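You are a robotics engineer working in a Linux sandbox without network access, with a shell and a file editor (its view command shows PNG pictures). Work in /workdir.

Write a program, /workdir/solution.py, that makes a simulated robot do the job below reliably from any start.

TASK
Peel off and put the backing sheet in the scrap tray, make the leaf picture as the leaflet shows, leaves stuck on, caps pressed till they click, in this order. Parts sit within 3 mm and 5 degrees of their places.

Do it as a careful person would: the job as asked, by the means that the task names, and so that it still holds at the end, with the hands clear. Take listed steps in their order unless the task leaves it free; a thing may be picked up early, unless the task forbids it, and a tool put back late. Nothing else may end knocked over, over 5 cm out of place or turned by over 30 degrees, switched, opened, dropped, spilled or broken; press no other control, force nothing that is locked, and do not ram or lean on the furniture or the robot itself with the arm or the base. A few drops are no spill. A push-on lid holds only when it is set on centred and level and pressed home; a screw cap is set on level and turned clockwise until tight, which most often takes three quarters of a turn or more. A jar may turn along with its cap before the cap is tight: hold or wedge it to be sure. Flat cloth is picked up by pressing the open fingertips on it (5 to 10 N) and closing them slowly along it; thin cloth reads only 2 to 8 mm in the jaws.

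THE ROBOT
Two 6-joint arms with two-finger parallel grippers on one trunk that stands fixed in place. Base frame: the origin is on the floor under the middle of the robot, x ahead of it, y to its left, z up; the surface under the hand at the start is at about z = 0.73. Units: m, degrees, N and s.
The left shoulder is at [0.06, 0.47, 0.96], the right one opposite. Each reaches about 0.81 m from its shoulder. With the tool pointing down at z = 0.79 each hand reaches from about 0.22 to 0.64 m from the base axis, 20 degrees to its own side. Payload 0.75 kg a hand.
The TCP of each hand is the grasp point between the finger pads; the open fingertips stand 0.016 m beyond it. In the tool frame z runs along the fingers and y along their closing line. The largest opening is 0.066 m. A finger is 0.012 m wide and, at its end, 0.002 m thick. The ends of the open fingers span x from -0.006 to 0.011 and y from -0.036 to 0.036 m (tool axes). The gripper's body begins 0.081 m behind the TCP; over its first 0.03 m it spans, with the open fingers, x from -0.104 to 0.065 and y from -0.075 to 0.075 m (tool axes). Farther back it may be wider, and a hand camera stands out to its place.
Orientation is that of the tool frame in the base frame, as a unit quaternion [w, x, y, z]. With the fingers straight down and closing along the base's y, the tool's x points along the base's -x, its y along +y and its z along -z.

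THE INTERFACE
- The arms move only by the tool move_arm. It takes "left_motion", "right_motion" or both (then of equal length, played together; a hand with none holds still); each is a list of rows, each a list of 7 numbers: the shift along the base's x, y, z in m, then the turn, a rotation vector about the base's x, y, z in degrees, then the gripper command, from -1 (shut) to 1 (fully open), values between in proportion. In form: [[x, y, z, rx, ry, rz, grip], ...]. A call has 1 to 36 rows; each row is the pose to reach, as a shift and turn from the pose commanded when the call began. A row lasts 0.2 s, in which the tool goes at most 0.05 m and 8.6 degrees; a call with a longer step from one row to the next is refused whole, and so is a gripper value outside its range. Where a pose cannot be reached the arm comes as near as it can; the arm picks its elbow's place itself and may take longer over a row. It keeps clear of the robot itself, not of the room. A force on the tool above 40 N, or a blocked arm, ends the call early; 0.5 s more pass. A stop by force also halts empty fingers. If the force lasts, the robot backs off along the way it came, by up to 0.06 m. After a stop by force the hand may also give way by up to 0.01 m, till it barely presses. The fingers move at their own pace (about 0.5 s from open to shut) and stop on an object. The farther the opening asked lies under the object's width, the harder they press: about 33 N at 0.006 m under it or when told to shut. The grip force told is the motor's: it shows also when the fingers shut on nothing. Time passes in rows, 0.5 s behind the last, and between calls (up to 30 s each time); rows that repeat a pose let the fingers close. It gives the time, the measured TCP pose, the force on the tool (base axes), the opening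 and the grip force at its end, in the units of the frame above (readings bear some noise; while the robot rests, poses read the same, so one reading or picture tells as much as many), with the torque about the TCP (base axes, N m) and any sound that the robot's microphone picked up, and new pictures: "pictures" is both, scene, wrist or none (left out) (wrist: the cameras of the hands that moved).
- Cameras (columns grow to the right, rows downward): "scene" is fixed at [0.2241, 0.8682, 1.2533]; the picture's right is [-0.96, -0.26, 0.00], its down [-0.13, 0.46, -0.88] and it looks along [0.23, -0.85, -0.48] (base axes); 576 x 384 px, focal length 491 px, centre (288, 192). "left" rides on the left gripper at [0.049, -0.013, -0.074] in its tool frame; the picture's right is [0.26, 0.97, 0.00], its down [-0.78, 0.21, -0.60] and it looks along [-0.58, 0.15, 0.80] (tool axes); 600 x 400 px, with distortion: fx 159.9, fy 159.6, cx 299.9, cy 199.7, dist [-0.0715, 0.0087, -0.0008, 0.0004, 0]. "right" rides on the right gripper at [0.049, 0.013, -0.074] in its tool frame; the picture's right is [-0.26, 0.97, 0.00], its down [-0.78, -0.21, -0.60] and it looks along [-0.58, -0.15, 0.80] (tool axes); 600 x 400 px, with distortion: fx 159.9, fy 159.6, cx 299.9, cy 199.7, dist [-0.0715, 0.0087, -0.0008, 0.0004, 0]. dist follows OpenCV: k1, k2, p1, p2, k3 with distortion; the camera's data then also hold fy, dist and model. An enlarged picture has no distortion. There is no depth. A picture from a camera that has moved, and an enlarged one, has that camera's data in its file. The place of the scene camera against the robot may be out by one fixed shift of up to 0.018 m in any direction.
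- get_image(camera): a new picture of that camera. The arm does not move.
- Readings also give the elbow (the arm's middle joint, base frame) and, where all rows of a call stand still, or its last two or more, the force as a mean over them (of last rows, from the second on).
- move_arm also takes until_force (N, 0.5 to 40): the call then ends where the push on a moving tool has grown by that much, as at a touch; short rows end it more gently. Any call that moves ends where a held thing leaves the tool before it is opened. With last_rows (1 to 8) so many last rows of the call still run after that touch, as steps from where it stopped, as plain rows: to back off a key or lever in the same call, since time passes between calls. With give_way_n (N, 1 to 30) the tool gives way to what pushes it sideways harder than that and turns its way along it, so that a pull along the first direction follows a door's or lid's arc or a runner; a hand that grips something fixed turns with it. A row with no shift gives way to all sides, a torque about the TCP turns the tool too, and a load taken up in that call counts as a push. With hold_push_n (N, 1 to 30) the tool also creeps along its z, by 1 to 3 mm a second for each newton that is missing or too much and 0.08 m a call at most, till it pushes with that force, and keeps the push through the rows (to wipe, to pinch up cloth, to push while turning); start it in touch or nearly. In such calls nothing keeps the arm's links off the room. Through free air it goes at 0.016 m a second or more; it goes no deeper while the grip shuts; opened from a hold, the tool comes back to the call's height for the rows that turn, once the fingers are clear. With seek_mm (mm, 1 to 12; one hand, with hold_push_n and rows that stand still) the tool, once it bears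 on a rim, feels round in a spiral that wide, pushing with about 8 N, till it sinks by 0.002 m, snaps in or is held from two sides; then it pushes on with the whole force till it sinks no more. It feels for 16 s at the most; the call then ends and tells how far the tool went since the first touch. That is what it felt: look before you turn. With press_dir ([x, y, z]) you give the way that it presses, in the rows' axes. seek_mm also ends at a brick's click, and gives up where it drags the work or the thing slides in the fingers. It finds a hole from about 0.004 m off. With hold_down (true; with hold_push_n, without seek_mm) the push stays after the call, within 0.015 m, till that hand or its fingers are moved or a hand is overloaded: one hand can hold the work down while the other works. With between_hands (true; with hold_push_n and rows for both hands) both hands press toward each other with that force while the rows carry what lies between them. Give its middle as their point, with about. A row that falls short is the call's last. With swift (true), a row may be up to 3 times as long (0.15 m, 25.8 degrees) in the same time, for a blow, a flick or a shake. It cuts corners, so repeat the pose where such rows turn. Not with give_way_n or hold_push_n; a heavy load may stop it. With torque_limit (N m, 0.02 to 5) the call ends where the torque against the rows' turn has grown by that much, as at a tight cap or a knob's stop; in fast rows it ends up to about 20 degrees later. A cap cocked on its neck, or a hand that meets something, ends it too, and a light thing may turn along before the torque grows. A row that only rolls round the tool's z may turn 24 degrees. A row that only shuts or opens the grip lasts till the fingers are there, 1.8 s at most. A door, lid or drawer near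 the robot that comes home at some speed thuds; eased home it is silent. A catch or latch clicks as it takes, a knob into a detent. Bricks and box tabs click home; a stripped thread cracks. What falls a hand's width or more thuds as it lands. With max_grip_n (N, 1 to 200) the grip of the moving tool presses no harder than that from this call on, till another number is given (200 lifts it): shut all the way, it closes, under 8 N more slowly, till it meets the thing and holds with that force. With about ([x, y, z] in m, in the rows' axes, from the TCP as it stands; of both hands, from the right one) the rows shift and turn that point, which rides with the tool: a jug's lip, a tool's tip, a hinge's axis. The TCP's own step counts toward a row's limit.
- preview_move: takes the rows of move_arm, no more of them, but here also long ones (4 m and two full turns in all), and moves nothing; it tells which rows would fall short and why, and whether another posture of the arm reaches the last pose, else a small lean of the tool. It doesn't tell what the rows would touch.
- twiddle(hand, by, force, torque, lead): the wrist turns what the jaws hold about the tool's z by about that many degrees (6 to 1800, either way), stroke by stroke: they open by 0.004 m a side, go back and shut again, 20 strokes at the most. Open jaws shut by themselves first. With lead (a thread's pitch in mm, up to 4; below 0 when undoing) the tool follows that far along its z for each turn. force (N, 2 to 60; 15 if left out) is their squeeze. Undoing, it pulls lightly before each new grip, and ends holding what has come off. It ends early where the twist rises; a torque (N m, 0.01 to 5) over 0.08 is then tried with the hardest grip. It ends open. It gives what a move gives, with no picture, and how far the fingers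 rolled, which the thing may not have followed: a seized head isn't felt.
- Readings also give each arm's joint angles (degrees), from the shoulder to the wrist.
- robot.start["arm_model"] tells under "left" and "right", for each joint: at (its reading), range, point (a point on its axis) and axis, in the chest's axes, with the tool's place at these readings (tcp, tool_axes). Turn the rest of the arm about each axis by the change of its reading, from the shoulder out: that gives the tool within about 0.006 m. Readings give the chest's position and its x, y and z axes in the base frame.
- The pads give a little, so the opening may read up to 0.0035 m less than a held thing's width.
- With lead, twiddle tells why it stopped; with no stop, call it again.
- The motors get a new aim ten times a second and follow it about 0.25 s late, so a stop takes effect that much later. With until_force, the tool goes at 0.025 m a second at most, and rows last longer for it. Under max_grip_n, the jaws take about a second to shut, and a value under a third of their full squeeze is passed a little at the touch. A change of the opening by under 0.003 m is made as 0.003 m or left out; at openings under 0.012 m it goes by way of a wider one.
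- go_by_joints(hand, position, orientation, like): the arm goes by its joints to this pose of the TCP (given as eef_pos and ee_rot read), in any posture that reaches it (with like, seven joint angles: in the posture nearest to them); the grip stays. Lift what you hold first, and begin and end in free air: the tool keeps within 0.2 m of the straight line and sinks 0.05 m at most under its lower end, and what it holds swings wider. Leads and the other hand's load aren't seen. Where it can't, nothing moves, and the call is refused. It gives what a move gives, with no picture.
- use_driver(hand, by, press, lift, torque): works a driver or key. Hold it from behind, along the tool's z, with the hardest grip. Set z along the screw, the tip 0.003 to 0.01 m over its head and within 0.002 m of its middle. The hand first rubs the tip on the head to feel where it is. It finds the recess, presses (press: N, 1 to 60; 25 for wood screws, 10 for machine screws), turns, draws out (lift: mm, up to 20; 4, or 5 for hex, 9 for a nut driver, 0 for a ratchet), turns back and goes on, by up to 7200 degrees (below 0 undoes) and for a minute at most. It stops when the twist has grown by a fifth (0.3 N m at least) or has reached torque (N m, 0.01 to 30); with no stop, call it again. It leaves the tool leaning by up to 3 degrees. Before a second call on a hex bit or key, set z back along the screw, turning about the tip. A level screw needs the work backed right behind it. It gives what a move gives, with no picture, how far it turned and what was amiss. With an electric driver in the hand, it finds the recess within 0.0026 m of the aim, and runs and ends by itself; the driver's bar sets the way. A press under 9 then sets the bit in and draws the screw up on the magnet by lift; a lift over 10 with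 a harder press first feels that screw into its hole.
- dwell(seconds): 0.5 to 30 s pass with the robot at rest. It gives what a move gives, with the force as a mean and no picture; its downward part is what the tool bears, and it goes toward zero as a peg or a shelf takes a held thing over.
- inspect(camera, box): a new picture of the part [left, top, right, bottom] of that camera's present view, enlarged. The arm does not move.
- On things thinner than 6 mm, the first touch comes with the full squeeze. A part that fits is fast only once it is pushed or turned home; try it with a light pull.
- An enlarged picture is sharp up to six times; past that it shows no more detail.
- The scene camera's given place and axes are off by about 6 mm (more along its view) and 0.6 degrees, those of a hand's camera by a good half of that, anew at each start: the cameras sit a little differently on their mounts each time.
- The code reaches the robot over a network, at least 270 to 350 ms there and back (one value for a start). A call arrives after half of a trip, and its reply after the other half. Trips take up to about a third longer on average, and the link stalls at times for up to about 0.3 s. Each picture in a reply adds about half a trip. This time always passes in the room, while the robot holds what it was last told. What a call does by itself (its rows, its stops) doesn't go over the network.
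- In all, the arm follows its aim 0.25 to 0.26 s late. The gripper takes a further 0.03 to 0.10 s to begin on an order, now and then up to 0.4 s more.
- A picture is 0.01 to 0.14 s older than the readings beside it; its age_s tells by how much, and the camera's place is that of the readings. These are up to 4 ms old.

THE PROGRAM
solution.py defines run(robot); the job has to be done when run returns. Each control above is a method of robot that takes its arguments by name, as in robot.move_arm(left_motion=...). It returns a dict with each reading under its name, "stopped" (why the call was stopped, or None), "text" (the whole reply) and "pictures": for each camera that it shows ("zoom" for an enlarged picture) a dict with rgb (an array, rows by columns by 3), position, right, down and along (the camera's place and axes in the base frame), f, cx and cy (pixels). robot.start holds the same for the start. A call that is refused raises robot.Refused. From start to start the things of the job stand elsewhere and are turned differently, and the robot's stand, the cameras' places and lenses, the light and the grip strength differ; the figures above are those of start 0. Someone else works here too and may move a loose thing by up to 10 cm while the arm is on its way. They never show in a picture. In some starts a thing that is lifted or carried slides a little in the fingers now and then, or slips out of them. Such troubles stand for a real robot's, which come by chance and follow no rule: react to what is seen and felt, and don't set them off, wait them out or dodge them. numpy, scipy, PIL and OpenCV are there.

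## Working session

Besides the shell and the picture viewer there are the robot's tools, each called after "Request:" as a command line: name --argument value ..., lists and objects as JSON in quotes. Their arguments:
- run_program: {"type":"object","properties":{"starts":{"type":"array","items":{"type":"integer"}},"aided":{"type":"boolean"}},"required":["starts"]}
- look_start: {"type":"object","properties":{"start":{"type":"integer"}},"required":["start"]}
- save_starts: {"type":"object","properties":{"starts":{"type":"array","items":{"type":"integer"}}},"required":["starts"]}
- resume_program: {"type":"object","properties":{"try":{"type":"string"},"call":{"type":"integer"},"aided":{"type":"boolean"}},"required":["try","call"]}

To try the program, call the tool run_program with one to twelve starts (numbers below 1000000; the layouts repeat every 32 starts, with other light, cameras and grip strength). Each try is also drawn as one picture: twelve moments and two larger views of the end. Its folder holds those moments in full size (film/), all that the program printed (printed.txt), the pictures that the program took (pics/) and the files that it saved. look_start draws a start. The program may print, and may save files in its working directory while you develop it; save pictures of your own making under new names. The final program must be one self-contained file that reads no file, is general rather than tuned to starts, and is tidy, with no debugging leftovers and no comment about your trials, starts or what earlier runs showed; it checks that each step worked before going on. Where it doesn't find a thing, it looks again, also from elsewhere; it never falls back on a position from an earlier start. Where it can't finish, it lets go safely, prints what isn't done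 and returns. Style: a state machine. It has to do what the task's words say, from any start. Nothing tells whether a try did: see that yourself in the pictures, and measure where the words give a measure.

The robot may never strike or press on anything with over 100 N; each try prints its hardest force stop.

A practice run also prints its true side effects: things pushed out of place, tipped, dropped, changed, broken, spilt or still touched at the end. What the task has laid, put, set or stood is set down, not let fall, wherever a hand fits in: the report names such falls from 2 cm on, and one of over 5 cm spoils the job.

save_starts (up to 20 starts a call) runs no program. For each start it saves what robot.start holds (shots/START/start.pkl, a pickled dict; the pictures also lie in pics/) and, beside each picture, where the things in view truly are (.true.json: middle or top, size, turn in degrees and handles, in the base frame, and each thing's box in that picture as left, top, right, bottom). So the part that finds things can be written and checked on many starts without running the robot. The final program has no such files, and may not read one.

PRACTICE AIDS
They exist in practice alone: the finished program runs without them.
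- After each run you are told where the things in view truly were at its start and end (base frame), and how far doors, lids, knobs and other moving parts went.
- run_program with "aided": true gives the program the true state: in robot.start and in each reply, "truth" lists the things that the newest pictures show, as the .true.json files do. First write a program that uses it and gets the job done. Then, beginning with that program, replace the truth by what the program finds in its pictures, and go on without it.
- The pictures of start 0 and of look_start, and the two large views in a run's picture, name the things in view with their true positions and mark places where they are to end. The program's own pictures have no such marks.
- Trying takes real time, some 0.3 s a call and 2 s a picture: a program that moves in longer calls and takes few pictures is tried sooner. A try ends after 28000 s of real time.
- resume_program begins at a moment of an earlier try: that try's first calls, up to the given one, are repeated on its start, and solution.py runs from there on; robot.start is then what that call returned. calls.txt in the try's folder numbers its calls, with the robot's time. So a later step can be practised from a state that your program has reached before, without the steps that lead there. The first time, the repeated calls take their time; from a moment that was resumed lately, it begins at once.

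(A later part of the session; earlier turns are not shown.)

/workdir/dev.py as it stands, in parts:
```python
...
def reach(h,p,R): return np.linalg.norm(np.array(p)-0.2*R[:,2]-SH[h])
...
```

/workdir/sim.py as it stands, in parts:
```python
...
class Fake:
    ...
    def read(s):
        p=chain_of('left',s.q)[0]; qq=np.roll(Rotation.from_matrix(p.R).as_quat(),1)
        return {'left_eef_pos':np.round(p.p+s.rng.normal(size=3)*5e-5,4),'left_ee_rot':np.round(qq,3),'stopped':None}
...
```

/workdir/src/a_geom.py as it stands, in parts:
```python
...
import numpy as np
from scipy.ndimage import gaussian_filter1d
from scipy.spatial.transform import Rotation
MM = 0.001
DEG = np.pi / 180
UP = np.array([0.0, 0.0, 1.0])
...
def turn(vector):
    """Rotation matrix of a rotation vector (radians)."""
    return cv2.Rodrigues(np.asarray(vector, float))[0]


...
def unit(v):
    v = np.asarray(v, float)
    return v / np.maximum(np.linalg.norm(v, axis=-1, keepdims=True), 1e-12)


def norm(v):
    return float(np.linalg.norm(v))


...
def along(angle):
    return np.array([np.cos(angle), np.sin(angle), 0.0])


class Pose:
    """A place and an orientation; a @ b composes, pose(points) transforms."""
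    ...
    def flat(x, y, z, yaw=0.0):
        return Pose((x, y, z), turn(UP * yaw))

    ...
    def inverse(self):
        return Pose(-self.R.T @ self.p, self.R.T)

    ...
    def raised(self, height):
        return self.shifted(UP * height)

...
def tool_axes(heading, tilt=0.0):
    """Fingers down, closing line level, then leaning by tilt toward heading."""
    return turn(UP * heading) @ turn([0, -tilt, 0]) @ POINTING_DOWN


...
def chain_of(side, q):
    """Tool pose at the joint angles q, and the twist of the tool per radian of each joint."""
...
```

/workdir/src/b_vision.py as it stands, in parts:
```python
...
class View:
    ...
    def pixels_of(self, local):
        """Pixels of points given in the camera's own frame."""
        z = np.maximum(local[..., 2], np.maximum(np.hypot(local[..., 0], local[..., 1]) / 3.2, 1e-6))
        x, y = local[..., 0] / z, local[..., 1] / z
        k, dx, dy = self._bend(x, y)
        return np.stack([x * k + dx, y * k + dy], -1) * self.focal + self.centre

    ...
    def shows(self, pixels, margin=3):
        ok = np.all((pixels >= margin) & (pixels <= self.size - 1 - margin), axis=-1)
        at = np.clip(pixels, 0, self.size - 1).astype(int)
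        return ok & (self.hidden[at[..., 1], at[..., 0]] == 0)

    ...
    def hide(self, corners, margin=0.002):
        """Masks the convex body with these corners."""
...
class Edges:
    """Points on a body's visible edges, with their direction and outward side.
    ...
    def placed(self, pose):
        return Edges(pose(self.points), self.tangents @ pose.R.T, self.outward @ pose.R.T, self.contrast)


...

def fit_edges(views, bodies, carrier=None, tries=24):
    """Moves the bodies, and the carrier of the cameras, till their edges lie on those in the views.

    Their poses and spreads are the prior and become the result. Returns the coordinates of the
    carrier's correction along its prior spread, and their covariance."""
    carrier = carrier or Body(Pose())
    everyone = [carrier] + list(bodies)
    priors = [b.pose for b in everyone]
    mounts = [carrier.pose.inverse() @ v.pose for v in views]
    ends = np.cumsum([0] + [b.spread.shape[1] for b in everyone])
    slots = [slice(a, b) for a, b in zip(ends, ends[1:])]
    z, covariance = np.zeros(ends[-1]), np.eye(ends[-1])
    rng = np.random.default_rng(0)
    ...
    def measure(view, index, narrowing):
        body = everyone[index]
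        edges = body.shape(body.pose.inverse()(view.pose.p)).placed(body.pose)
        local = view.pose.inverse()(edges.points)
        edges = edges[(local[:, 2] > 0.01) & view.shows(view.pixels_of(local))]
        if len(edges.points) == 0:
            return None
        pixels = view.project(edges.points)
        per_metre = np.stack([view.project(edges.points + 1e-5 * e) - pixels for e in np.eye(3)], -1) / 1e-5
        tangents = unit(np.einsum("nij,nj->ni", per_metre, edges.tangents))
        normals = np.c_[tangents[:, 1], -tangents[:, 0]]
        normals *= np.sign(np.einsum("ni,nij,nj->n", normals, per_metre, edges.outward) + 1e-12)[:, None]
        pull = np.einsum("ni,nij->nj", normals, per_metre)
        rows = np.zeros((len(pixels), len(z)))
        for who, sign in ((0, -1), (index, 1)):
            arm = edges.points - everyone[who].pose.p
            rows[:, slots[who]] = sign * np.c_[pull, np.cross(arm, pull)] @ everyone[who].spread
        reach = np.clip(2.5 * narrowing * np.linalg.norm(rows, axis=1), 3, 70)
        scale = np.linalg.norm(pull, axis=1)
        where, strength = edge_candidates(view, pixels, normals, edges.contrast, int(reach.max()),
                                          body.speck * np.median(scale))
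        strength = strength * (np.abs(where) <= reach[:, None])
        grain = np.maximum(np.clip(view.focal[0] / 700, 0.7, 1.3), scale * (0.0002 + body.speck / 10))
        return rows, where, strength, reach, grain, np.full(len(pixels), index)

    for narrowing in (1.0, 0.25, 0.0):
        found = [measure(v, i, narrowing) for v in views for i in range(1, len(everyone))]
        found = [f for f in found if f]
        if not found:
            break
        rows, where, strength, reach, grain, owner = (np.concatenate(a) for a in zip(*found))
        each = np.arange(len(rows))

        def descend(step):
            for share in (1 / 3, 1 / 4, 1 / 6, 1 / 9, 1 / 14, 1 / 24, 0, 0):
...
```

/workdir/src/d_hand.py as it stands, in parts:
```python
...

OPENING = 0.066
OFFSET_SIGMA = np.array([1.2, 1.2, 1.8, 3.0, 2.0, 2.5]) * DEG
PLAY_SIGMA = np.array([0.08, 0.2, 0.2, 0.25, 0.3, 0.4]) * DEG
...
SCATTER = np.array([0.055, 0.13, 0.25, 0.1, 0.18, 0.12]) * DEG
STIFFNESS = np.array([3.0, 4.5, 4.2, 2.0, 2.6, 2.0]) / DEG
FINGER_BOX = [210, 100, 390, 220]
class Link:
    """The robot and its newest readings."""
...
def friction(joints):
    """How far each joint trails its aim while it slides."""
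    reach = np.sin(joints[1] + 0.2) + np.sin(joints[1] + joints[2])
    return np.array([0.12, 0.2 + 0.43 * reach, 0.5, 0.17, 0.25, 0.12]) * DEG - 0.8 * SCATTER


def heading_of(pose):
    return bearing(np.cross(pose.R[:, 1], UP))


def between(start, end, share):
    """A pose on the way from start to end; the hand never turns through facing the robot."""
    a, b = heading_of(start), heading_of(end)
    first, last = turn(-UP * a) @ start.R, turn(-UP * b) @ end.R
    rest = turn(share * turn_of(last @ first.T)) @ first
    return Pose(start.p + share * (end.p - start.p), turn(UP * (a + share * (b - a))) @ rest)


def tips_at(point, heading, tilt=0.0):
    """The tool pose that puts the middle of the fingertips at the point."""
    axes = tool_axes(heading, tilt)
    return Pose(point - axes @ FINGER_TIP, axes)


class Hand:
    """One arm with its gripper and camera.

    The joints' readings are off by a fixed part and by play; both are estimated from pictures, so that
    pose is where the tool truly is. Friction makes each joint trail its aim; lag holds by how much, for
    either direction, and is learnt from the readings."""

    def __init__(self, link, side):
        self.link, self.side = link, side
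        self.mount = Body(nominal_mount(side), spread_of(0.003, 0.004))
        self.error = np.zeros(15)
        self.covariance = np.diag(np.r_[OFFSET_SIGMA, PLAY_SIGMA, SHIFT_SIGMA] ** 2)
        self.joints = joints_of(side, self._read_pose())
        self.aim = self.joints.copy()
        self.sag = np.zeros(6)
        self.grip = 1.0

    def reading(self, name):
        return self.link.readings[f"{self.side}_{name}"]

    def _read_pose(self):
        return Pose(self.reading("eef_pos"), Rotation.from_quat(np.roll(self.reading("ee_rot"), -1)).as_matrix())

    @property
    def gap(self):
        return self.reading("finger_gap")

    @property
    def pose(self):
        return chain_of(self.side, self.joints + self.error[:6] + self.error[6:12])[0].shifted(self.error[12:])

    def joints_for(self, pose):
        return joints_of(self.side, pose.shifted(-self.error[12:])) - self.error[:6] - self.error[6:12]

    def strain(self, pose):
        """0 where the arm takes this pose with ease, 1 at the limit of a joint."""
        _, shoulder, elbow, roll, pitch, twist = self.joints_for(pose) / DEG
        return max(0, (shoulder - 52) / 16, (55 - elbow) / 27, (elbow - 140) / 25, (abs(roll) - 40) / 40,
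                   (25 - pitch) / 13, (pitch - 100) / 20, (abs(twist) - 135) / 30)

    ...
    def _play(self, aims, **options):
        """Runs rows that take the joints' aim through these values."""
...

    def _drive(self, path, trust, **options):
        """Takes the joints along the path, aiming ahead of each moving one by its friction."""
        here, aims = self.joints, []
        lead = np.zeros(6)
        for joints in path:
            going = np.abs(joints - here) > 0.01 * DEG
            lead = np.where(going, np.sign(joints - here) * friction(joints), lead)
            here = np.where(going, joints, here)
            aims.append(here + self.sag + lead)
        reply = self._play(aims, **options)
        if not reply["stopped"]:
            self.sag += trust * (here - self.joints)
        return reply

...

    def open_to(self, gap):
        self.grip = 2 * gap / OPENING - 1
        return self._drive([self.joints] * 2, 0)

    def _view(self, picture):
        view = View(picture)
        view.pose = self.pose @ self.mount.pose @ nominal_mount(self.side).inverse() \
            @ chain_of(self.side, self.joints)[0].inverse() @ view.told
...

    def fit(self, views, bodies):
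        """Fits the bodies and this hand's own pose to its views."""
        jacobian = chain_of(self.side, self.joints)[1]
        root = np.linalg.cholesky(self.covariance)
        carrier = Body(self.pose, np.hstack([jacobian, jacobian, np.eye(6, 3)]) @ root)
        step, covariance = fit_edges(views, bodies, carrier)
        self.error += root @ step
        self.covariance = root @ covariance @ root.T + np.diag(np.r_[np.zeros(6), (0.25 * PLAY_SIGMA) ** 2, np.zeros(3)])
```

Request:
run_program --starts '[1]'

```text
start 1: the program ran to its end; ended at 100 s after 59 calls; force stops 0; side effects: none; picture: runs/020_start1/film.png
truly, at the start (base frame, m): backing sheet middle [0.51, 0.022, 0.761], turned -90.0 degrees; scrap tray top [0.51, -0.223, 0.743], turned -90.0 degrees; inked leaf middle [0.34, 0.067, 0.75], turned -102.0 degrees; inked leaf middle [0.34, 0.157, 0.75], turned -75.0 degrees; inked leaf middle [0.34, -0.113, 0.75], turned -82.0 degrees; inked leaf middle [0.34, -0.023, 0.75], turned -110.0 degrees; window frame middle [0.51, 0.272, 0.743], turned -88.0 degrees; corner cap middle [0.296, 0.395, 0.736], turned 39.0 degrees; corner cap middle [0.282, 0.346, 0.745], turned 40.0 degrees; corner cap middle [0.282, -0.037, 0.745], turned -29.0 degrees; corner cap middle [0.386, -0.296, 0.745], turned 148.0 degrees; picture work board middle [0.45, 0.022, 0.738], turned -90.0 degrees; foil panel middle [0.51, 0.022, 0.751], turned -90.0 degrees; scrap tray middle [0.51, -0.223, 0.749], turned -90.0 degrees
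truly, at the end (base frame, m): backing sheet middle [0.51, 0.022, 0.761], turned -90.0 degrees; scrap tray top [0.51, -0.223, 0.743], turned -90.0 degrees; inked leaf middle [0.34, 0.067, 0.75], turned -102.0 degrees; inked leaf middle [0.34, 0.157, 0.75], turned -75.0 degrees; inked leaf middle [0.34, -0.113, 0.75], turned -82.0 degrees; inked leaf middle [0.34, -0.023, 0.75], turned -110.0 degrees; window frame middle [0.51, 0.272, 0.743], turned -88.0 degrees; corner cap middle [0.296, 0.395, 0.736], turned 39.0 degrees; corner cap middle [0.281, 0.346, 0.745], turned 40.0 degrees; corner cap middle [0.282, -0.037, 0.745], turned -29.0 degrees; corner cap middle [0.386, -0.296, 0.745], turned 148.0 degrees; foil panel middle [0.51, 0.022, 0.751], turned -90.0 degrees; picture work board middle [0.45, 0.022, 0.738], turned -90.0 degrees; leaf picture leaflet middle [0.759, -0.03, 0.863], turned -96.0 degrees; leaf pane middle [0.551, 0.497, 0.739], turned 144.0 degrees; leaf pane middle [0.446, 0.508, 0.739], turned 0.0 degrees
```

```bash
cd /workdir; cat $(ls -d runs/* | tail -1)/out.txt
```

```text
first hand [ 3.29  5.51 -1.16  0.06  1.68 -1.57] mat 0.94/146 panel 0.97/168 frame 0.88/225
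again hand [-1.3  -0.9   1.37 -0.09  0.06  0.06] mat 0.87/146 panel 0.91/169 frame 0.84/227
spot (0.37, 0.25) [368.96 249.76 739.47]
(0, 0, 0) pose [-0.49  0.04 -0.19  0.27  0.04  0.25] F [-1.5, -0.4, 0.5] dq [ 0.14 -0.06  0.06 -0.31 -0.19  0.64] tau [-0.48  0.25  0.57 -0.09  0.43  0.02]
(0, 0, -8) pose [-0.17 -0.35 -1.5   0.13 -0.04  0.35] F [-1.5, 2.4, 6.1] dq [ 0.13  0.42  0.41 -0.21  0.16  0.65] tau [ 0.47 -1.97 -0.15  0.04  0.33 -0.07]
(0, 0, -16) pose [-0.18 -0.26 -1.6   0.16  0.07  0.35] F [-1.7, 1.3, 12.0] dq [ 0.09  1.05  0.84 -0.14  0.03  0.56] tau [ 0.01 -4.39 -1.51  0.02  0.15  0.01]
(0, 0, -24) pose [-0.17 -0.35 -1.7   0.16  0.07  0.35] F [1.5, 0.3, 17.6] dq [ 0.11  1.7   1.2  -0.15  0.05  0.58] tau [ 0.39 -7.19 -3.95  0.18 -0.51  0.04]
(0, 0, -32) pose [-0.17 -0.34 -1.81  0.13 -0.04  0.35] F [2.9, -2.6, 24.9] dq [ 0.13  2.41  1.46 -0.22  0.23  0.65] tau [ -0.19 -10.53  -6.5    0.06  -1.07   0.04]
(0, 0, -24) pose [-0.27 -0.24 -1.7   0.13 -0.04  0.35] F [4.1, -3.3, 18.3] dq [ 0.12  1.76  1.08 -0.22  0.22  0.65] tau [-0.11 -8.04 -5.64  0.04 -1.08  0.02]
(0, 8, -24) pose [-0.26 -0.11 -1.71  0.25 -0.08  0.35] F [7.6, -8.8, 21.0] dq [0.99 1.99 1.61 0.01 0.57 0.86] tau [ -0.89 -10.07  -8.57  -0.43  -2.06  -0.11]
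(0, -8, -24) pose [-0.16 -0.41 -1.61  0.25 -0.08  0.35] F [-2.4, 4.3, 21.7] dq [-0.62  1.51  0.64 -0.81 -0.28  0.86] tau [ 0.8  -7.41 -2.07  0.22  0.8  -0.02]
(8, 0, -24) pose [-0.05 -0.03 -1.7   0.02 -0.01  0.34] F [-5.2, 0.6, 20.7] dq [ 0.62  1.46  0.36  0.28 -0.25  0.41] tau [-0.98 -6.74 -1.59 -0.3   1.06 -0.01]
(-8, 0, -24) pose [-0.35 -0.42 -1.7   0.17  0.06  0.23] F [8.6, -4.0, 19.8] dq [-0.46  2.03  1.87 -0.46  0.59  0.49] tau [ 0.78 -9.76 -8.01  0.22 -2.19 -0.06]
(0, 0, -24) pose [-0.24 -0.18 -1.71  0.26 -0.08  0.22] F [3.9, -2.8, 17.8] dq [ 0.18  1.75  1.11 -0.4   0.17  0.75] tau [-0.03 -7.72 -5.32  0.12 -0.95  0.05]
(0, 0, -8) pose [-0.24 -0.18 -1.51  0.26 -0.08  0.22] F [1.6, -0.5, 4.4] dq [ 0.18  0.42  0.41 -0.39  0.12  0.74] tau [ 0.15 -2.17 -1.67  0.11 -0.49  0.06]
(0, 0, 0) pose [-0.64  0.02 -1.4   0.4  -0.    0.22] F [3.0, -2.9, -2.2] dq [ 0.23 -0.25  0.07 -0.5  -0.06  0.88] tau [-0.15  0.25 -1.15 -0.15 -0.56 -0.07]
spot (0.37, 0.25) [371.23 249.86 742.4 ]
(0, 0, 0) pose [-0.46  0.51 -0.02  0.12  0.24  0.11] F [-0.1, 0.9, -0.3] dq [-0.02  0.06  0.01 -0.8   0.01  0.94] tau [ 0.22  0.23  0.29 -0.02  0.08 -0.05]
(0, 0, -8) pose [-0.31  1.29 -1.33  0.36 -0.07  0.12] F [2.9, -0.5, 2.7] dq [ 0.03  0.56  0.23  0.37  0.24 -0.28] tau [ 0.32 -1.56 -1.77 -0.18  0.09  0.06]
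(0, 0, -16) pose [-0.87  1.7  -1.45  0.49  0.09 -0.08] F [-1.3, -2.3, 8.5] dq [-0.    1.24  0.62 -0.4   0.    0.42] tau [-0.78 -3.16 -1.58 -0.38  0.73 -0.11]
(0, 0, -24) pose [-1.07  1.47 -1.71  0.26 -0.02  0.1 ] F [3.0, -1.7, 17.7] dq [-0.01  1.84  0.8   1.1  -0.19 -0.83] tau [ 0.12 -7.21 -4.87 -0.59  0.62  0.08]
(0, 0, -32) pose [-1.    1.38 -1.72  0.3   0.1   0.17] F [2.8, -0.8, 23.1] dq [ 0.01  2.49  1.25  0.77 -0.35 -0.26] tau [ 0.23 -9.01 -5.55 -0.74  1.17  0.04]
(0, 0, -24) pose [-1.1   1.51 -1.65  0.41  0.47  0.09] F [-1.2, -2.3, 16.9] dq [-0.05  1.82  1.12 -0.98 -0.38  1.37] tau [-0.73 -6.31 -3.23 -0.66  1.14 -0.13]
(0, 8, -24) pose [-1.13  1.68 -1.73  0.36  0.28  0.46] F [1.7, -5.1, 15.9] dq [ 0.83  2.03  1.26  0.49 -0.61  0.39] tau [-1.11 -6.68 -4.73 -0.9   1.66 -0.16]
(0, -8, -24) pose [-1.23  1.58 -1.61  0.2   0.3   0.01] F [-3.1, 3.3, 14.7] dq [-0.96  1.65  0.59 -0.14 -0.01  0.19] tau [ 0.58 -4.61 -0.92 -0.25  0.35 -0.11]
(8, 0, -24) pose [-1.05  1.69 -1.63  0.39  0.19  0.06] F [-5.6, 2.0, 16.7] dq [ 0.55  1.5   0.15 -0.25 -0.66  0.32] tau [-0.61 -4.81 -0.33 -0.19  1.56 -0.11]
(-8, 0, -24) pose [-1.45  1.46 -1.59  0.14  0.05  0.17] F [14.2, -5.1, 13.7] dq [-0.63  2.22  1.53  1.53  0.12 -0.98] tau [ 1.37 -8.23 -9.48 -1.18 -0.17  0.13]
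(0, 0, -24) pose [-2.44  2.46 -1.62  0.35  0.38  0.17] F [1.4, 0.4, 18.2] dq [-0.1   1.98  0.68  0.07 -0.32  0.29] tau [ 0.32 -6.82 -3.81 -0.47  0.79  0.05]
(0, 0, -8) pose [-1.34  1.48 -0.84  0.42  0.03  0.1 ] F [2.1, -0.3, 2.2] dq [ 0.09  0.75  0.08 -0.02  0.25  0.16] tau [ 0.18 -1.2  -1.31 -0.08  0.12  0.1 ]
(0, 0, 0) pose [-1.86  1.18 -0.84  0.39  0.19  0.06] F [-1.6, 0.4, -1.1] dq [ 0.12  0.09 -0.26 -0.48  0.3   0.56] tau [-0.08  0.72  0.92  0.03 -0.05 -0.09]
spot (0.54, 0.152) [539.2  151.78 742.94]
(0, 0, 0) pose [ 0.61  0.76 -0.01  0.22 -0.18 -0.03] F [-5.5, 4.7, -0.3] dq [-0.02 -0.01  0.   -0.74  0.04  0.52] tau [ 0.54  1.5   2.7  -0.04  1.15 -0.1 ]
(0, 0, -8) pose [-0.92  1.11 -1.89  0.33  0.13 -0.17] F [-2.5, 0.6, 4.6] dq [-0.01  0.91  0.5  -0.3   0.27  0.03] tau [-0.56 -2.24 -0.66  0.02 -0.15  0.07]
(0, 0, -16) pose [-0.84  1.07 -2.17  0.25  0.27 -0.22] F [2.9, -1.7, 13.9] dq [-0.08  1.87  1.22  0.31  0.49 -0.56] tau [ 0.09 -8.35 -5.47  0.03 -1.74  0.05]
(0, 0, -24) pose [-0.78  0.9  -2.41  0.53 -0.04 -0.09] F [6.0, -4.6, 22.2] dq [ 0.12  2.87  1.8  -1.4   1.03  1.15] tau [ -0.2  -13.87  -9.66  -0.14  -3.26  -0.08]
(0, 0, -32) pose [-1.12  1.09 -2.38  0.2   0.17 -0.1 ] F [9.3, -6.0, 27.3] dq [-0.03  3.95  2.3   0.07  1.41 -0.18] tau [  0.14 -17.54 -12.69  -0.08  -4.45   0.  ]
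(0, 0, -24) pose [-1.19  1.06 -2.2   0.42 -0.01 -0.12] F [8.4, -4.9, 19.2] dq [ 0.08  2.96  1.63 -0.93  1.13  0.69] tau [  0.49 -12.59  -9.52  -0.14  -3.34  -0.14]
(0, 8, -24) pose [-1.28  1.2  -2.21  0.51 -0.04  0.02] F [7.0, -7.1, 21.0] dq [ 1.4   3.19  2.03 -1.31  1.41  1.4 ] tau [ -0.98 -13.96 -10.46  -0.31  -3.85  -0.16]
(0, -8, -24) pose [-1.27  0.9  -2.22  0.35 -0.1   0.11] F [8.1, -0.8, 19.7] dq [-1.12  2.77  1.12 -1.58  1.04  1.36] tau [  2.28 -12.31  -8.66   0.14  -2.92  -0.05]
(8, 0, -24) pose [-1.2   1.35 -2.2   0.26  0.04  0.06] F [-8.1, 3.2, 20.2] dq [ 0.9   2.68  0.92 -0.51  0.74  0.62] tau [-1.18 -9.97 -3.43 -0.05 -0.77  0.09]
(-8, 0, -24) pose [-1.36  0.91 -2.22  0.33 -0.07  0.25] F [7.2, -1.7, 23.4] dq [-0.7   3.3   2.15 -1.69  1.81  1.7 ] tau [  1.59 -15.   -10.39   0.05  -3.88  -0.07]
(0, 0, -24) pose [-1.29  1.05 -2.2   0.26  0.04  0.06] F [0.7, 0.2, 21.9] dq [ 0.06  2.98  1.57 -0.71  1.23  0.71] tau [  0.35 -12.52  -7.15  -0.04  -2.29  -0.04]
(0, 0, -8) pose [-1.28  1.19 -1.91  0.36  0.04  0.23] F [-3.6, 3.7, 8.1] dq [ 0.12  0.97  0.34 -1.37  0.46  1.48] tau [ 0.63 -3.76 -0.84 -0.01 -0.13 -0.07]
(0, 0, 0) pose [ 0.13  0.29 -0.82  0.19 -0.02  0.32] F [-2.3, 1.7, -0.3] dq [ 0.09 -0.11  0.07 -1.19 -0.02  1.41] tau [ 0.09  0.93  1.36 -0.06  0.71 -0.06]
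[array([-1.26,  0.16]), array([-4.49,  0.72]), array([-5.42,  0.82]), array([-0.25, -0.25]), array([-2.65,  0.14]), array([-0.07,  0.02])]
```

```bash
cd /workdir; python - <<'E'
s=open('src/b_vision.py').read()
s=s.replace('''    @property
    def match(self):''','''    def covers(self, points, eye):
        """Which of the points it hides from the eye."""
        return np.zeros(len(points), bool)

    def edges_in(self, view, others=()):
        edges = self.shape(self.pose.inverse()(view.pose.p)).placed(self.pose)
        local = view.pose.inverse()(edges.points)
        edges = edges[(local[:, 2] > 0.01) & view.shows(view.pixels_of(local))]
        for other in others:
            if other is not self and len(edges.points):
                edges = edges[~other.covers(edges.points, view.pose.p)]
        return edges

    @property
    def match(self):''')
s=s.replace('''        edges = body.shape(body.pose.inverse()(view.pose.p)).placed(body.pose)
        local = view.pose.inverse()(edges.points)
        edges = edges[(local[:, 2] > 0.01) & view.shows(view.pixels_of(local))]
        if len''','''        edges = body.edges_in(view, [*bodies, *screens])
        if len''')
s=s.replace("def fit_edges(views, bodies, carrier=None, tries=24):","def fit_edges(views, bodies, carrier=None, screens=(), tries=24):")
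s=s.replace('''    for narrowing in (1.0, 0.25, 0.0):
''','''    for body in bodies:
        body.support, body.in_sight = 0.0, 0
    for narrowing in (1.0, 0.25, 0.0):
''')
s=s.replace('''    Their poses and spreads are the prior and become the result. Returns the coordinates of the
    carrier's correction along its prior spread, and their covariance."""''','''    Their poses and spreads are the prior and become the result; screens only hide. Returns the coordinates
    of the carrier's correction along its prior spread, and their covariance."""''')
open('src/b_vision.py','w').write(s)
E
cat > src/c_parts.py <<'E'
# ---------------------------------------------------------------- the parts

DARK_INSIDE = np.array([0.4, 0.4, 0.2])
FOIL_INSIDE = np.array([0.4, 0.0, -1.0])
LESS_RED_INSIDE = np.array([0.9, 0.1, 0.0])
WHITE_INSIDE = np.array([-0.9, 0.0, -0.1])

TABLE_Z = 0.730
BOARD_Z = 0.739
MAT_HALF = 0.105
PANEL_Z = 0.746
PANEL_HALF = 0.092
PANEL_THICK = 0.006
PIN_AT = 0.083
PIN_RADIUS = 0.0023
PIN_HEIGHT = 0.015
SHEET_HALF = 0.077
TAB_AT = np.array([-0.056, -0.056, 0.0])
TAB_LEAN = 10 * DEG
TRAY_HALF = 0.1
TRAY_RIM_Z = 0.759
TRAY_FLOOR_Z = 0.743
FRAME_THICK = 0.008
BAR_HALF = 0.006
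WINDOW_HALF = 0.035
WINDOW_AT = BAR_HALF + WINDOW_HALF
LEAF_THICK = 0.006
LEAF_WALL = 0.003
LEAF_STAND_Z = 0.747
CAP_RADIUS = 0.0075
CAP_HEIGHT = 0.012
CORNERS = np.array([(1, 1), (1, -1), (-1, 1), (-1, -1)], float)

NARROW_LEAF = MM * np.array([
    (-21.4, -17.8), (-22.4, -14.5), (-23.7, -9.6), (-22.2, -7), (-21, -1.8), (-21.7, 0), (-25.8, 1.6), (-17.8, 5.4),
    (-18, 6.8), (-20, 7.1), (-27.8, 5.6), (-28, 6.6), (-25.2, 8.2), (-19.7, 9.4), (-14.8, 9), (-15, 17.6),
    (-8.2, 19.2), (-0.4, 24), (4.8, 25), (5.6, 21.9), (6.4, 21.4), (12.6, 21.6), (19.2, 23), (18.2, 20),
    (23.8, 15.6), (28, 13.6), (23.5, 10.3), (22, 6.4), (14.8, 4.2), (14.1, 3.2), (19.7, -0.4), (22.2, -2.6),
    (22.3, -5.7), (24, -9.2), (23.8, -13.4), (12.2, -15), (4.9, -12), (4.3, -13.1), (3.4, -21.4), (1.9, -25),
    (-6.2, -22.4), (-8.8, -23.2), (-13.1, -14), (-17, -16.2), (-20, -18.2)])
BROAD_LEAF = MM * np.array([
    (10.2, -27.7), (2.4, -27), (-0.6, -27.8), (-2.9, -23.1), (-7.4, -19), (-8.2, -20), (-9.7, -26), (-13.2, -13.8),
    (-20.9, -15.2), (-24.4, -14.8), (-26, -13), (-19.6, -12.8), (-15, -11.2), (-19.4, -10.4), (-25, -8.5),
    (-24.8, -7.3), (-22, -6), (-21.6, -4), (-26.4, 3.2), (-25.8, 6.7), (-26.1, 12.5), (-23.7, 11.4), (-18.8, 10.6),
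    (-15.8, 20.5), (-13.6, 20.1), (-5.4, 27.9), (-3.5, 23.8), (-0.8, 20.7), (-1.2, 12.3), (3.1, 16), (7.6, 19.5),
    (10.5, 17.8), (16.6, 18.5), (17.6, 14.3), (16.9, 11.6), (17.3, 7.7), (11, 0.8), (11.2, -0.6), (14.7, -0.3),
    (19.6, -1.2), (23, -4.8), (25.8, -5.4), (26.4, -6.8), (21.2, -12.6), (18.9, -14), (18.9, -15.4), (20.7, -17.8),
    (10.4, -18.4), (8.1, -19.5), (8.2, -21.6)])

# The leaflet's picture, in its order: colour, outline, window of the frame, turn.
DESIGN = (("red", NARROW_LEAF, (1, 1), 25 * DEG),
          ("green", BROAD_LEAF, (1, -1), -25 * DEG),
          ("orange", BROAD_LEAF[::-1] * [1, -1], (-1, 1), 40 * DEG),
          ("purple", NARROW_LEAF[::-1] * [1, -1], (-1, -1), -35 * DEG))


def polygon_edges(corners, contrast, step=0.0018):
    """Edges along a clockwise polygon at z = 0."""
    pieces = []
    corners = np.c_[corners, np.zeros(len(corners))]
    for start, end in zip(corners, np.roll(corners, -1, 0)):
        count, tangent = int(norm(end - start) / step), unit(end - start)
        shares = (np.arange(count)[:, None] + 0.5) / max(count, 1)
        pieces.append(Edges(start + (end - start) * shares, tangent, np.cross(UP, tangent), contrast))
    return sum(pieces[1:], pieces[0])


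def square_edges(half, z, contrast, step=0.004, corner=0.003, centre=(0, 0)):
    run = np.linspace(corner - half, half - corner, int(2 * (half - corner) / step) + 1)[:, None]
    sides = [Edges(np.r_[centre, z] + half * along(a) + run * along(a + np.pi / 2), along(a + np.pi / 2), along(a),
                   contrast) for a in np.arange(4) * np.pi / 2]
    return sum(sides[1:], sides[0])


def crossing(points, eye, z):
    """Where the lines of sight through the points cross the level z."""
    drop = points[:, 2:] - eye[2]
    return (eye + (points - eye) * (z - eye[2]) / np.where(np.abs(drop) < 1e-6, -1e-6, drop))[:, :2]


class Part(Body):
    """A flat thing. Its origin is the middle of its top, which lies at rest_z; wall is how much of its sides shows."""

    half = thick = wall = rest_z = 0.0
    symmetry = np.pi / 2

    def __init__(self, name, outline):
        super().__init__(None, None, self.silhouette)
        self.name, self.outline = name, outline

    def clearance(self, xy):
        """Distance of points, in its own frame, from its outline; below zero inside."""
        return np.abs(xy).max(-1) - self.half

    def silhouette(self, eye):
        edges = self.outline
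        facing = ((eye - edges.points) * edges.outward).sum(1) > 0
        points = edges.points - UP * self.wall * facing[:, None]
        clear = np.ones(len(points), bool)
        for depth in (0, self.wall / 2, self.wall):
            clear &= self.clearance(crossing(points + 0.0007 * edges.outward, eye, -depth)) > 0
        return Edges(points, edges.tangents, edges.outward, edges.contrast)[clear]

    def covers(self, points, eye):
        points, eye = self.pose.inverse()(points), self.pose.inverse()(eye)
        hidden = np.zeros(len(points), bool)
        for z in (0, -self.thick / 2, -self.thick):
            hidden |= (points[:, 2] < z + 0.001) & (self.clearance(crossing(points, eye, z)) < 0.003)
        return hidden

    def corners(self, margin=0.0):
        return self.pose(np.c_[CORNERS * (self.half + margin), np.zeros(4)])


class Mat(Part):
    half, rest_z = MAT_HALF, PANEL_Z - PANEL_THICK - 0.0002

    def __init__(self):
        super().__init__("mat", square_edges(self.half, 0, LESS_RED_INSIDE))

    def covers(self, points, eye):
        return np.zeros(len(points), bool)


class Panel(Part):
    half, thick, rest_z = PANEL_HALF, PANEL_THICK, PANEL_Z

    def __init__(self):
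        super().__init__("panel", square_edges(self.half, 0, FOIL_INSIDE, 0.003))


class Sheet(Part):
    half, rest_z = SHEET_HALF, TRAY_FLOOR_Z + 0.0005

    def __init__(self):
        super().__init__("backing sheet", square_edges(self.half, 0, WHITE_INSIDE, corner=0.008))


class Tray(Part):
    half, rest_z = TRAY_HALF, TRAY_RIM_Z
    thick = wall = TRAY_RIM_Z - BOARD_Z

    def __init__(self):
        super().__init__("scrap tray", square_edges(self.half, 0, LESS_RED_INSIDE, corner=0.016))

    def covers(self, points, eye):
        return super().covers(points, eye) & (self.clearance(self.pose.inverse()(points)[:, :2]) > 0)


class Frame(Part):
    half, rest_z = PANEL_HALF, BOARD_Z + FRAME_THICK
    thick = wall = FRAME_THICK

    def __init__(self):
        edges = square_edges(self.half, 0, DARK_INSIDE)
        for corner in CORNERS:
            window = square_edges(WINDOW_HALF, 0, DARK_INSIDE, corner=0.006, centre=corner * WINDOW_AT)
            edges += Edges(window.points, window.tangents, -window.outward, DARK_INSIDE)
        super().__init__("frame", edges)

    def clearance(self, xy):
        return np.maximum(super().clearance(xy), WINDOW_HALF - np.abs(np.abs(xy) - WINDOW_AT).max(-1))


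class Leaf(Part):
    half, thick, wall, rest_z = 0.03, LEAF_THICK, LEAF_WALL, LEAF_STAND_Z + LEAF_THICK
    symmetry, speck, cell = 2 * np.pi, 0.004, 0.0002

    def __init__(self, colour, polygon, window, yaw):
        super().__init__(f"{colour} leaf", polygon_edges(polygon, DARK_INSIDE))
        self.colour, self.polygon = colour, polygon
        self.place = Pose.flat(*np.multiply(window, WINDOW_AT), LEAF_THICK, yaw)
        inside = cv2.fillPoly(np.zeros((400, 400), np.uint8), [np.round(polygon / self.cell + 200).astype(np.int32)], 1)
        self.distances = self.cell * (cv2.distanceTransform(1 - inside, cv2.DIST_L2, 5)
                                      - cv2.distanceTransform(inside, cv2.DIST_L2, 5))

    def clearance(self, xy):
        cells = np.round(xy / self.cell + 200)
        inner = np.clip(cells, 0, 399).astype(int)
        return self.distances[inner[..., 1], inner[..., 0]] + self.cell * np.linalg.norm(cells - inner, axis=-1)


# ---------------------------------------------------------------- the gripper

OPENING = 0.066
FINGER_TIP = np.array([0.0034, 0.0, 0.016])
TIP_HALF = 0.0048
PAD = np.array([(0.0215, 0, -0.046), (0.0082, 0, 0.016), (-0.0014, 0, 0.016), (-0.023, 0, -0.046)])


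def finger_shape(gap):
    """The edges of both fingertips that stand against the background, in the tool frame."""
    front, back = FINGER_TIP + [TIP_HALF, gap / 2, 0], FINGER_TIP + [-TIP_HALF, gap / 2, 0]
    lines = ((front, back - front, (0, -1, 1), np.linspace(0.2, 0.8, 6)),
             (back, 0.03 * np.array([-0.345, 0.093, -1]), (-0.5, -1, 0), np.linspace(0.1, 1, 12)),
             (front + [0, 0.0022, 0], 0.03 * np.array([0.207, 0.424, -1]), (1, 0.5, 0.5), np.linspace(0.08, 0.8, 12)))
    edges = [Edges((start + np.outer(shares, run)) * mirror, unit(run) * mirror, unit(outward) * mirror, DARK_INSIDE)
             for start, run, outward, shares in lines for mirror in ([1, 1, 1], [1, -1, 1])]
    return lambda eye: sum(edges[1:], edges[0])


def finger_solids(gap):
    """Convex pieces that cover both fingers, in the tool frame."""
    blade = [(0.0082, 0, 0.016), (0.0082, 0.0022, 0.016), (-0.0014, 0, 0.016), (-0.0014, 0.0022, 0.016),
             (0.0215, 0.003, -0.046), (0.0215, 0.029, -0.046), (-0.023, 0.006, -0.046), (-0.023, 0.029, -0.046)]
    root = [(x, y, z) for x, z in ((0.018, -0.033), (0.0275, -0.038), (0.031, -0.048), (0.022, -0.072),
                                   (-0.028, -0.072), (-0.022, -0.043)) for y in (0.003, 0.03)]
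    return [(np.array(piece) + [0, gap / 2, 0]) * [1, side, 1] for piece in (blade, root) for side in (1, -1)]


def nominal_mount(side):
    s = 1 if side == "left" else -1
    u, _, v = np.linalg.svd(np.array([[0.2564 * s, 0.9666, 0], [-0.7758, 0.2056 * s, -0.5966],
                                      [-0.5765, 0.1533 * s, 0.8025]]).T)
    return Pose((0.0486, -0.0129 * s, -0.074), u @ v)


def tips_at(point, heading, tilt=0.0):
    """The tool pose that puts the middle of the fingertips at the point."""
    axes = tool_axes(heading, tilt)
    return Pose(point - axes @ FINGER_TIP, axes)


def pads_at(point, heading, tilt, depth):
    """The tool pose that centres the pads on the point, with their lowest corner this far under it."""
    x, _, z = (PAD @ tool_axes(0, tilt).T).T
    z, lowest = z - z.min(), z.argmin()
    middle = (np.interp(depth, z[lowest::-1], x[lowest::-1]) + np.interp(depth, z[lowest:], x[lowest:])) / 2
    axes = tool_axes(heading, tilt)
    return Pose(point - UP * depth - along(heading) * (middle - x[lowest]) - axes @ PAD[lowest], axes)
E
python - <<'E'
s=open('/workdir/src/d_hand.py').read()
s=s.replace("OPENING = 0.066\n","")
a=s.index("def tips_at"); b=s.index("class Hand")
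s=s[:a]+s[b:]
s=s.replace("STIFFNESS = np.array([3.0, 4.5, 4.2, 2.0, 2.6, 2.0]) / DEG","STIFFNESS = np.array([2.5, 4.5, 4.8, 1.2, 2.6, 1.0]) / DEG")
s=s.replace('''    def _drive(self, path, trust, **options):
        """Takes the joints along the path, aiming ahead of each moving one by its friction."""
''','''    def _drive(self, path, trust, loads=0.0, **options):
        """Takes the joints along the path, aiming ahead of each moving one by its friction and its load."""
''')
s=s.replace("reply = self._play(aims, **options)\n        if not","reply = self._play(aims + loads / STIFFNESS, **options)\n        if not")
s=s.replace('''    def open_to(self, gap):
''','''    def press(self, goal, point, force, rows=8, **options):
        """Goes toward the goal and then builds up a downward push at a point of the tool."""
        start = self.pose
        path = [self.joints_for(between(start, goal, share)) for share in np.minimum(np.arange(1, rows + 1) / 3, 1)]
        pose, jacobian = chain_of(self.side, path[-1])
        load = jacobian.T @ np.r_[-UP, np.cross(pose.R @ point, -UP)]
        return self._drive(path, 0, np.outer(force * np.clip((np.arange(rows) - 2) / (rows - 4), 0, 1), load), **options)

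    def open_to(self, gap):
''')
s=s.replace('''        self.grip = 2 * gap / OPENING - 1
        return self._drive([self.joints] * 2, 0)
''','''        self.grip = 2 * gap / OPENING - 1
        return self.relax()

    def relax(self):
        return self._drive([self.joints] * 2, 0)
''')
s=s.replace("def fit(self, views, bodies):","def fit(self, views, bodies, screens=()):").replace("fit_edges(views, bodies, carrier)","fit_edges(views, bodies, carrier, screens)")
s=s.replace('''        self.grip = 1.0

''','''        self.grip = 1.0
        self.held, self.hold = None, None

''')
open('/workdir/src/d_hand.py','w').write(s)
E
```

```text
(no output)
```

```bash
cd /workdir; python - <<'E'
s=open('src/a_geom.py').read()
s=s.replace("from scipy.ndimage import gaussian_filter1d","from scipy.ndimage import gaussian_filter1d, maximum_filter, uniform_filter")
open('src/a_geom.py','w').write(s)
s=open('src/b_vision.py').read()
s=s.replace('''    def covers(self, points, eye):
        """Which''','''    def loosen(self, spread):
        axes, sizes, _ = np.linalg.svd(np.hstack([self.spread, spread]), full_matrices=False)
        self.spread = (axes * sizes)[:, sizes > 1e-7]

    def covers(self, points, eye):
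        """Which''')
open('src/b_vision.py','w').write(s)
E
cat > src/e_plan.py <<'E'
# ---------------------------------------------------------------- ways to hold things

TILTS = np.arange(0, 43, 6) * DEG
CARRY = 0.027


class Grasp:
    """How a hand takes a part: tool is the pose of the tool in the frame of the part."""

    def __init__(self, hand, tool, cost):
        self.hand, self.tool, self.cost = hand, tool, cost


def effort(hand, *poses):
    """How awkward the worst of these tool poses is for the arm; from 1 on it is out of reach."""
    return max(max(hand.strain(pose), (abs(heading_of(pose)) / DEG - 80) / 50,
                   0.3 * (np.pi - pose.lean) / TILTS[-1]) for pose in poses)


def best_grasp(hands, holds, *places):
    """The hand and hold (tool pose, cost) that suit all these poses of the part best."""
    return min((Grasp(hand, tool, cost + effort(hand, *(place @ tool for place in places)))
                for hand in hands for tool, cost in holds), key=lambda grasp: grasp.cost)


def leaf_holds(leaf):
    """Holds between two opposite tips of the leaf, which stay firm when the fingers come a little off."""
    edges = polygon_edges(leaf.polygon, 0, 0.0002)
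    angles, offsets, band = np.arange(0, 180, 2) * DEG, np.arange(-18, 18.1, 0.5) * MM, 0.0047
    slopes, middles = np.zeros((2, len(angles), len(offsets)))
    for row, angle in enumerate(angles):
        points, outward = edges.points @ turn(UP * angle), edges.outward @ turn(UP * angle)
        on_pad = np.abs(points[:, 0] - offsets[:, None]) < band
        touches = [np.where(on_pad, side * points[:, 1], -1).argmax(1) for side in (1, -1)]
        line = unit(points[touches[0]] - points[touches[1]])
        for touch, side in zip(touches, (1, -1)):
            at_rim = np.abs(points[touch, 0] - offsets) > band - 0.0003
            normal = np.where(at_rim[:, None], outward[touch], [0, side, 0])
            slopes[row] = np.maximum(slopes[row], np.arccos(np.clip(side * (normal * line).sum(1), -1, 1)))
        middles[row] = (points[touches[0], 1] + points[touches[1], 1]) / 2
    costs = (0.3 * maximum_filter(slopes, (3, 9)) + 0.7 * uniform_filter(slopes, (5, 11))) + 8 * np.abs(offsets)
    best = np.argwhere((costs == -maximum_filter(-costs, (7, 15))) & (costs < 0.42))
    return [(pads_at(turn(UP * angles[row]) @ [offsets[column], middles[row, column], -0.0015], angles[row] - flip,
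                     tilt, 0.0029), costs[row, column]) for row, column in best for flip in (0, np.pi) for tilt in TILTS]


def frame_holds():
    """Holds across the middle of the frame, from the corner of one window to that of the opposite one."""
    return [(pads_at(-UP * 0.002, heading, tilt, 0.005), 0.0) for heading in (np.arange(4) - 1.5) * np.pi / 2
            for tilt in TILTS]
E
cat > t12.py <<'E'
from lab import *
d=pickle.load(open('shots/1/start.pkl','rb'))
class Rb: start=d
link=Link(Rb); H=[Hand(link,s) for s in ('left','right')]
Ls=[Leaf(*r) for r in DESIGN]; t=time.time(); holds=[leaf_holds(l) for l in Ls]; print(time.time()-t)
for h in holds[:2]: print([(round(heading_of(p)/DEG),round(c,2),np.round(p(FINGER_TIP)[:2]*1e3).tolist()) for p,c in h[::16]])
def D(g,pl): p=pl@g.tool; return '%s%4d/%2d %.2f'%(g.hand.side[0],heading_of(p)/DEG,(np.pi-p.lean)/DEG+.1,g.cost)
for P in [(.46,-.028),(.46,.122),(.51,-.078),(.51,-.028),(.51,.022),(.51,.072),(.51,.122),(.56,-.078),(.56,-.028),(.56,.022),(.56,.072),(.56,.122),(.61,.072),(.61,.122)]:
    pan=Pose.flat(*P,PANEL_Z); out=[]; t=time.time()
    for l,h,y,yaw in zip(Ls,holds,(.045,.135,-.135,-.045),(-12,15,8,-20)):
        out.append(D(best_grasp(H,h,Pose.flat(P[0]-.17,P[1]+y,.753,yaw*DEG),pan@l.place),pan@l.place))
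    out.append(D(best_grasp(H,frame_holds(),Pose.flat(P[0],P[1]+.25,.747),pan.raised(.008)),pan))
    print(P,' | '.join(out),round(time.time()-t,1))
E
python t12.py
```

```text
0.20614099502563477
[(0, np.float64(0.18), [2.0, 0.0]), (10, np.float64(0.31), [8.0, 5.0]), (20, np.float64(0.35), [4.0, 3.0]), (22, np.float64(0.1), [-7.0, -4.0]), (32, np.float64(0.23), [12.0, 5.0]), (44, np.float64(0.17), [-13.0, -9.0]), (52, np.float64(0.09), [4.0, 2.0]), (70, np.float64(0.09), [-2.0, -3.0]), (72, np.float64(0.34), [-10.0, -16.0]), (84, np.float64(0.18), [6.0, 16.0]), (90, np.float64(0.11), [0.0, -10.0]), (98, np.float64(0.14), [0.0, 9.0]), (108, np.float64(0.12), [0.0, -10.0]), (110, np.float64(0.24), [-5.0, 17.0]), (122, np.float64(0.18), [7.0, -14.0]), (122, np.float64(0.08), [3.0, -2.0]), (136, np.float64(0.14), [9.0, -4.0]), (136, np.float64(0.08), [-1.0, 2.0]), (148, np.float64(0.11), [5.0, 0.0]), (150, np.float64(0.19), [-9.0, 4.0]), (154, np.float64(0.41), [15.0, -6.0]), (160, np.float64(0.24), [11.0, -1.0]), (164, np.float64(0.06), [-2.0, 1.0]), (172, np.float64(0.18), [16.0, 4.0]), (178, np.float64(0.04), [2.0, 0.0])]
[(0, np.float64(0.1), [8.0, -4.0]), (0, np.float64(0.31), [18.0, 0.0]), (4, np.float64(0.23), [-4.0, -0.0]), (16, np.float64(0.07), [2.0, -0.0]), (18, np.float64(0.18), [14.0, 1.0]), (30, np.float64(0.16), [-4.0, -4.0]), (30, np.float64(0.12), [7.0, 5.0]), (42, np.float64(0.16), [-8.0, -8.0]), (44, np.float64(0.08), [2.0, 1.0]), (46, np.float64(0.22), [9.0, 9.0]), (56, np.float64(0.12), [5.0, 6.0]), (58, np.float64(0.1), [-3.0, -3.0]), (70, np.float64(0.07), [0.0, 2.0]), (70, np.float64(0.17), [1.0, 14.0]), (84, np.float64(0.25), [-3.0, -18.0]), (84, np.float64(0.12), [-4.0, 10.0]), (96, np.float64(0.13), [0.0, -10.0]), (110, np.float64(0.14), [-5.0,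 10.0]), (120, np.float64(0.18), [8.0, -15.0]), (126, np.float64(0.08), [-5.0, 3.0]), (146, np.float64(0.27), [11.0, -16.0]), (150, np.float64(0.08), [4.0, -4.0]), (156, np.float64(0.17), [-14.0, 6.0]), (160, np.float64(0.11), [8.0, -5.0]), (162, np.float64(0.36), [-1.0, -3.0]), (172, np.float64(0.14), [4.0, -4.0]), (174, np.float64(0.27), [14.0, -5.0]), (178, np.float64(0.1), [-8.0, 1.0])]
(0.46, -0.028) r  47/30 0.32 | r  44/24 0.24 | r  37/18 0.21 | r -18/ 0 0.06 | l -45/18 0.60 0.4
(0.46, 0.122) l  22/ 0 0.04 | l -27/12 0.18 | l -29/ 0 0.07 | l -18/ 0 0.06 | l -45/ 0 0.00 0.4
(0.51, -0.078) r  22/36 0.32 | r  44/18 0.20 | r  24/18 0.20 | r -18/ 0 0.06 | l -45/36 1.22 0.4
(0.51, -0.028) l -44/30 0.57 | r  18/30 0.29 | r  37/24 0.28 | r   8/12 0.17 | l -45/30 0.82 0.4
(0.51, 0.022) l -46/30 0.40 | r  18/42 0.56 | l -29/30 0.31 | r   8/24 0.25 | l -45/24 0.33 0.4
(0.51, 0.072) l -33/18 0.21 | l  -9/42 0.53 | l -29/18 0.20 | l -18/18 0.19 | l -45/18 0.13 0.4
(0.51, 0.122) l   9/12 0.16 | l -27/18 0.36 | l -29/ 6 0.11 | l -18/ 6 0.12 | l -45/12 0.09 0.4
(0.56, -0.078) r  22/42 0.70 | r  33/30 0.32 | r  24/24 0.37 | r   8/12 0.17 | l 135/ 0 1.65 0.4
(0.56, -0.028) l -57/42 0.90 | r  33/36 0.45 | r  37/30 0.61 | r   8/24 0.25 | l -45/36 0.96 0.4
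(0.56, 0.022) l -57/36 0.62 | r  33/42 0.85 | l -18/36 0.43 | r  47/24 0.38 | l -45/30 0.57 0.4
(0.56, 0.072) l -57/30 0.42 | l -27/36 0.80 | l -29/24 0.24 | l -18/30 0.28 | l -45/30 0.21 0.4
(0.56, 0.122) l -18/18 0.36 | l  -9/36 0.63 | l -29/12 0.16 | l -18/18 0.19 | l -45/18 0.14 0.4
(0.61, 0.072) l -57/42 0.79 | l -27/42 1.36 | l  -3/36 0.35 | l -35/36 0.50 | l -45/36 0.51 0.4
(0.61, 0.122) l -44/30 0.56 | l -27/36 1.01 | l -18/18 0.23 | l -18/30 0.28 | l -45/30 0.30 0.4
```

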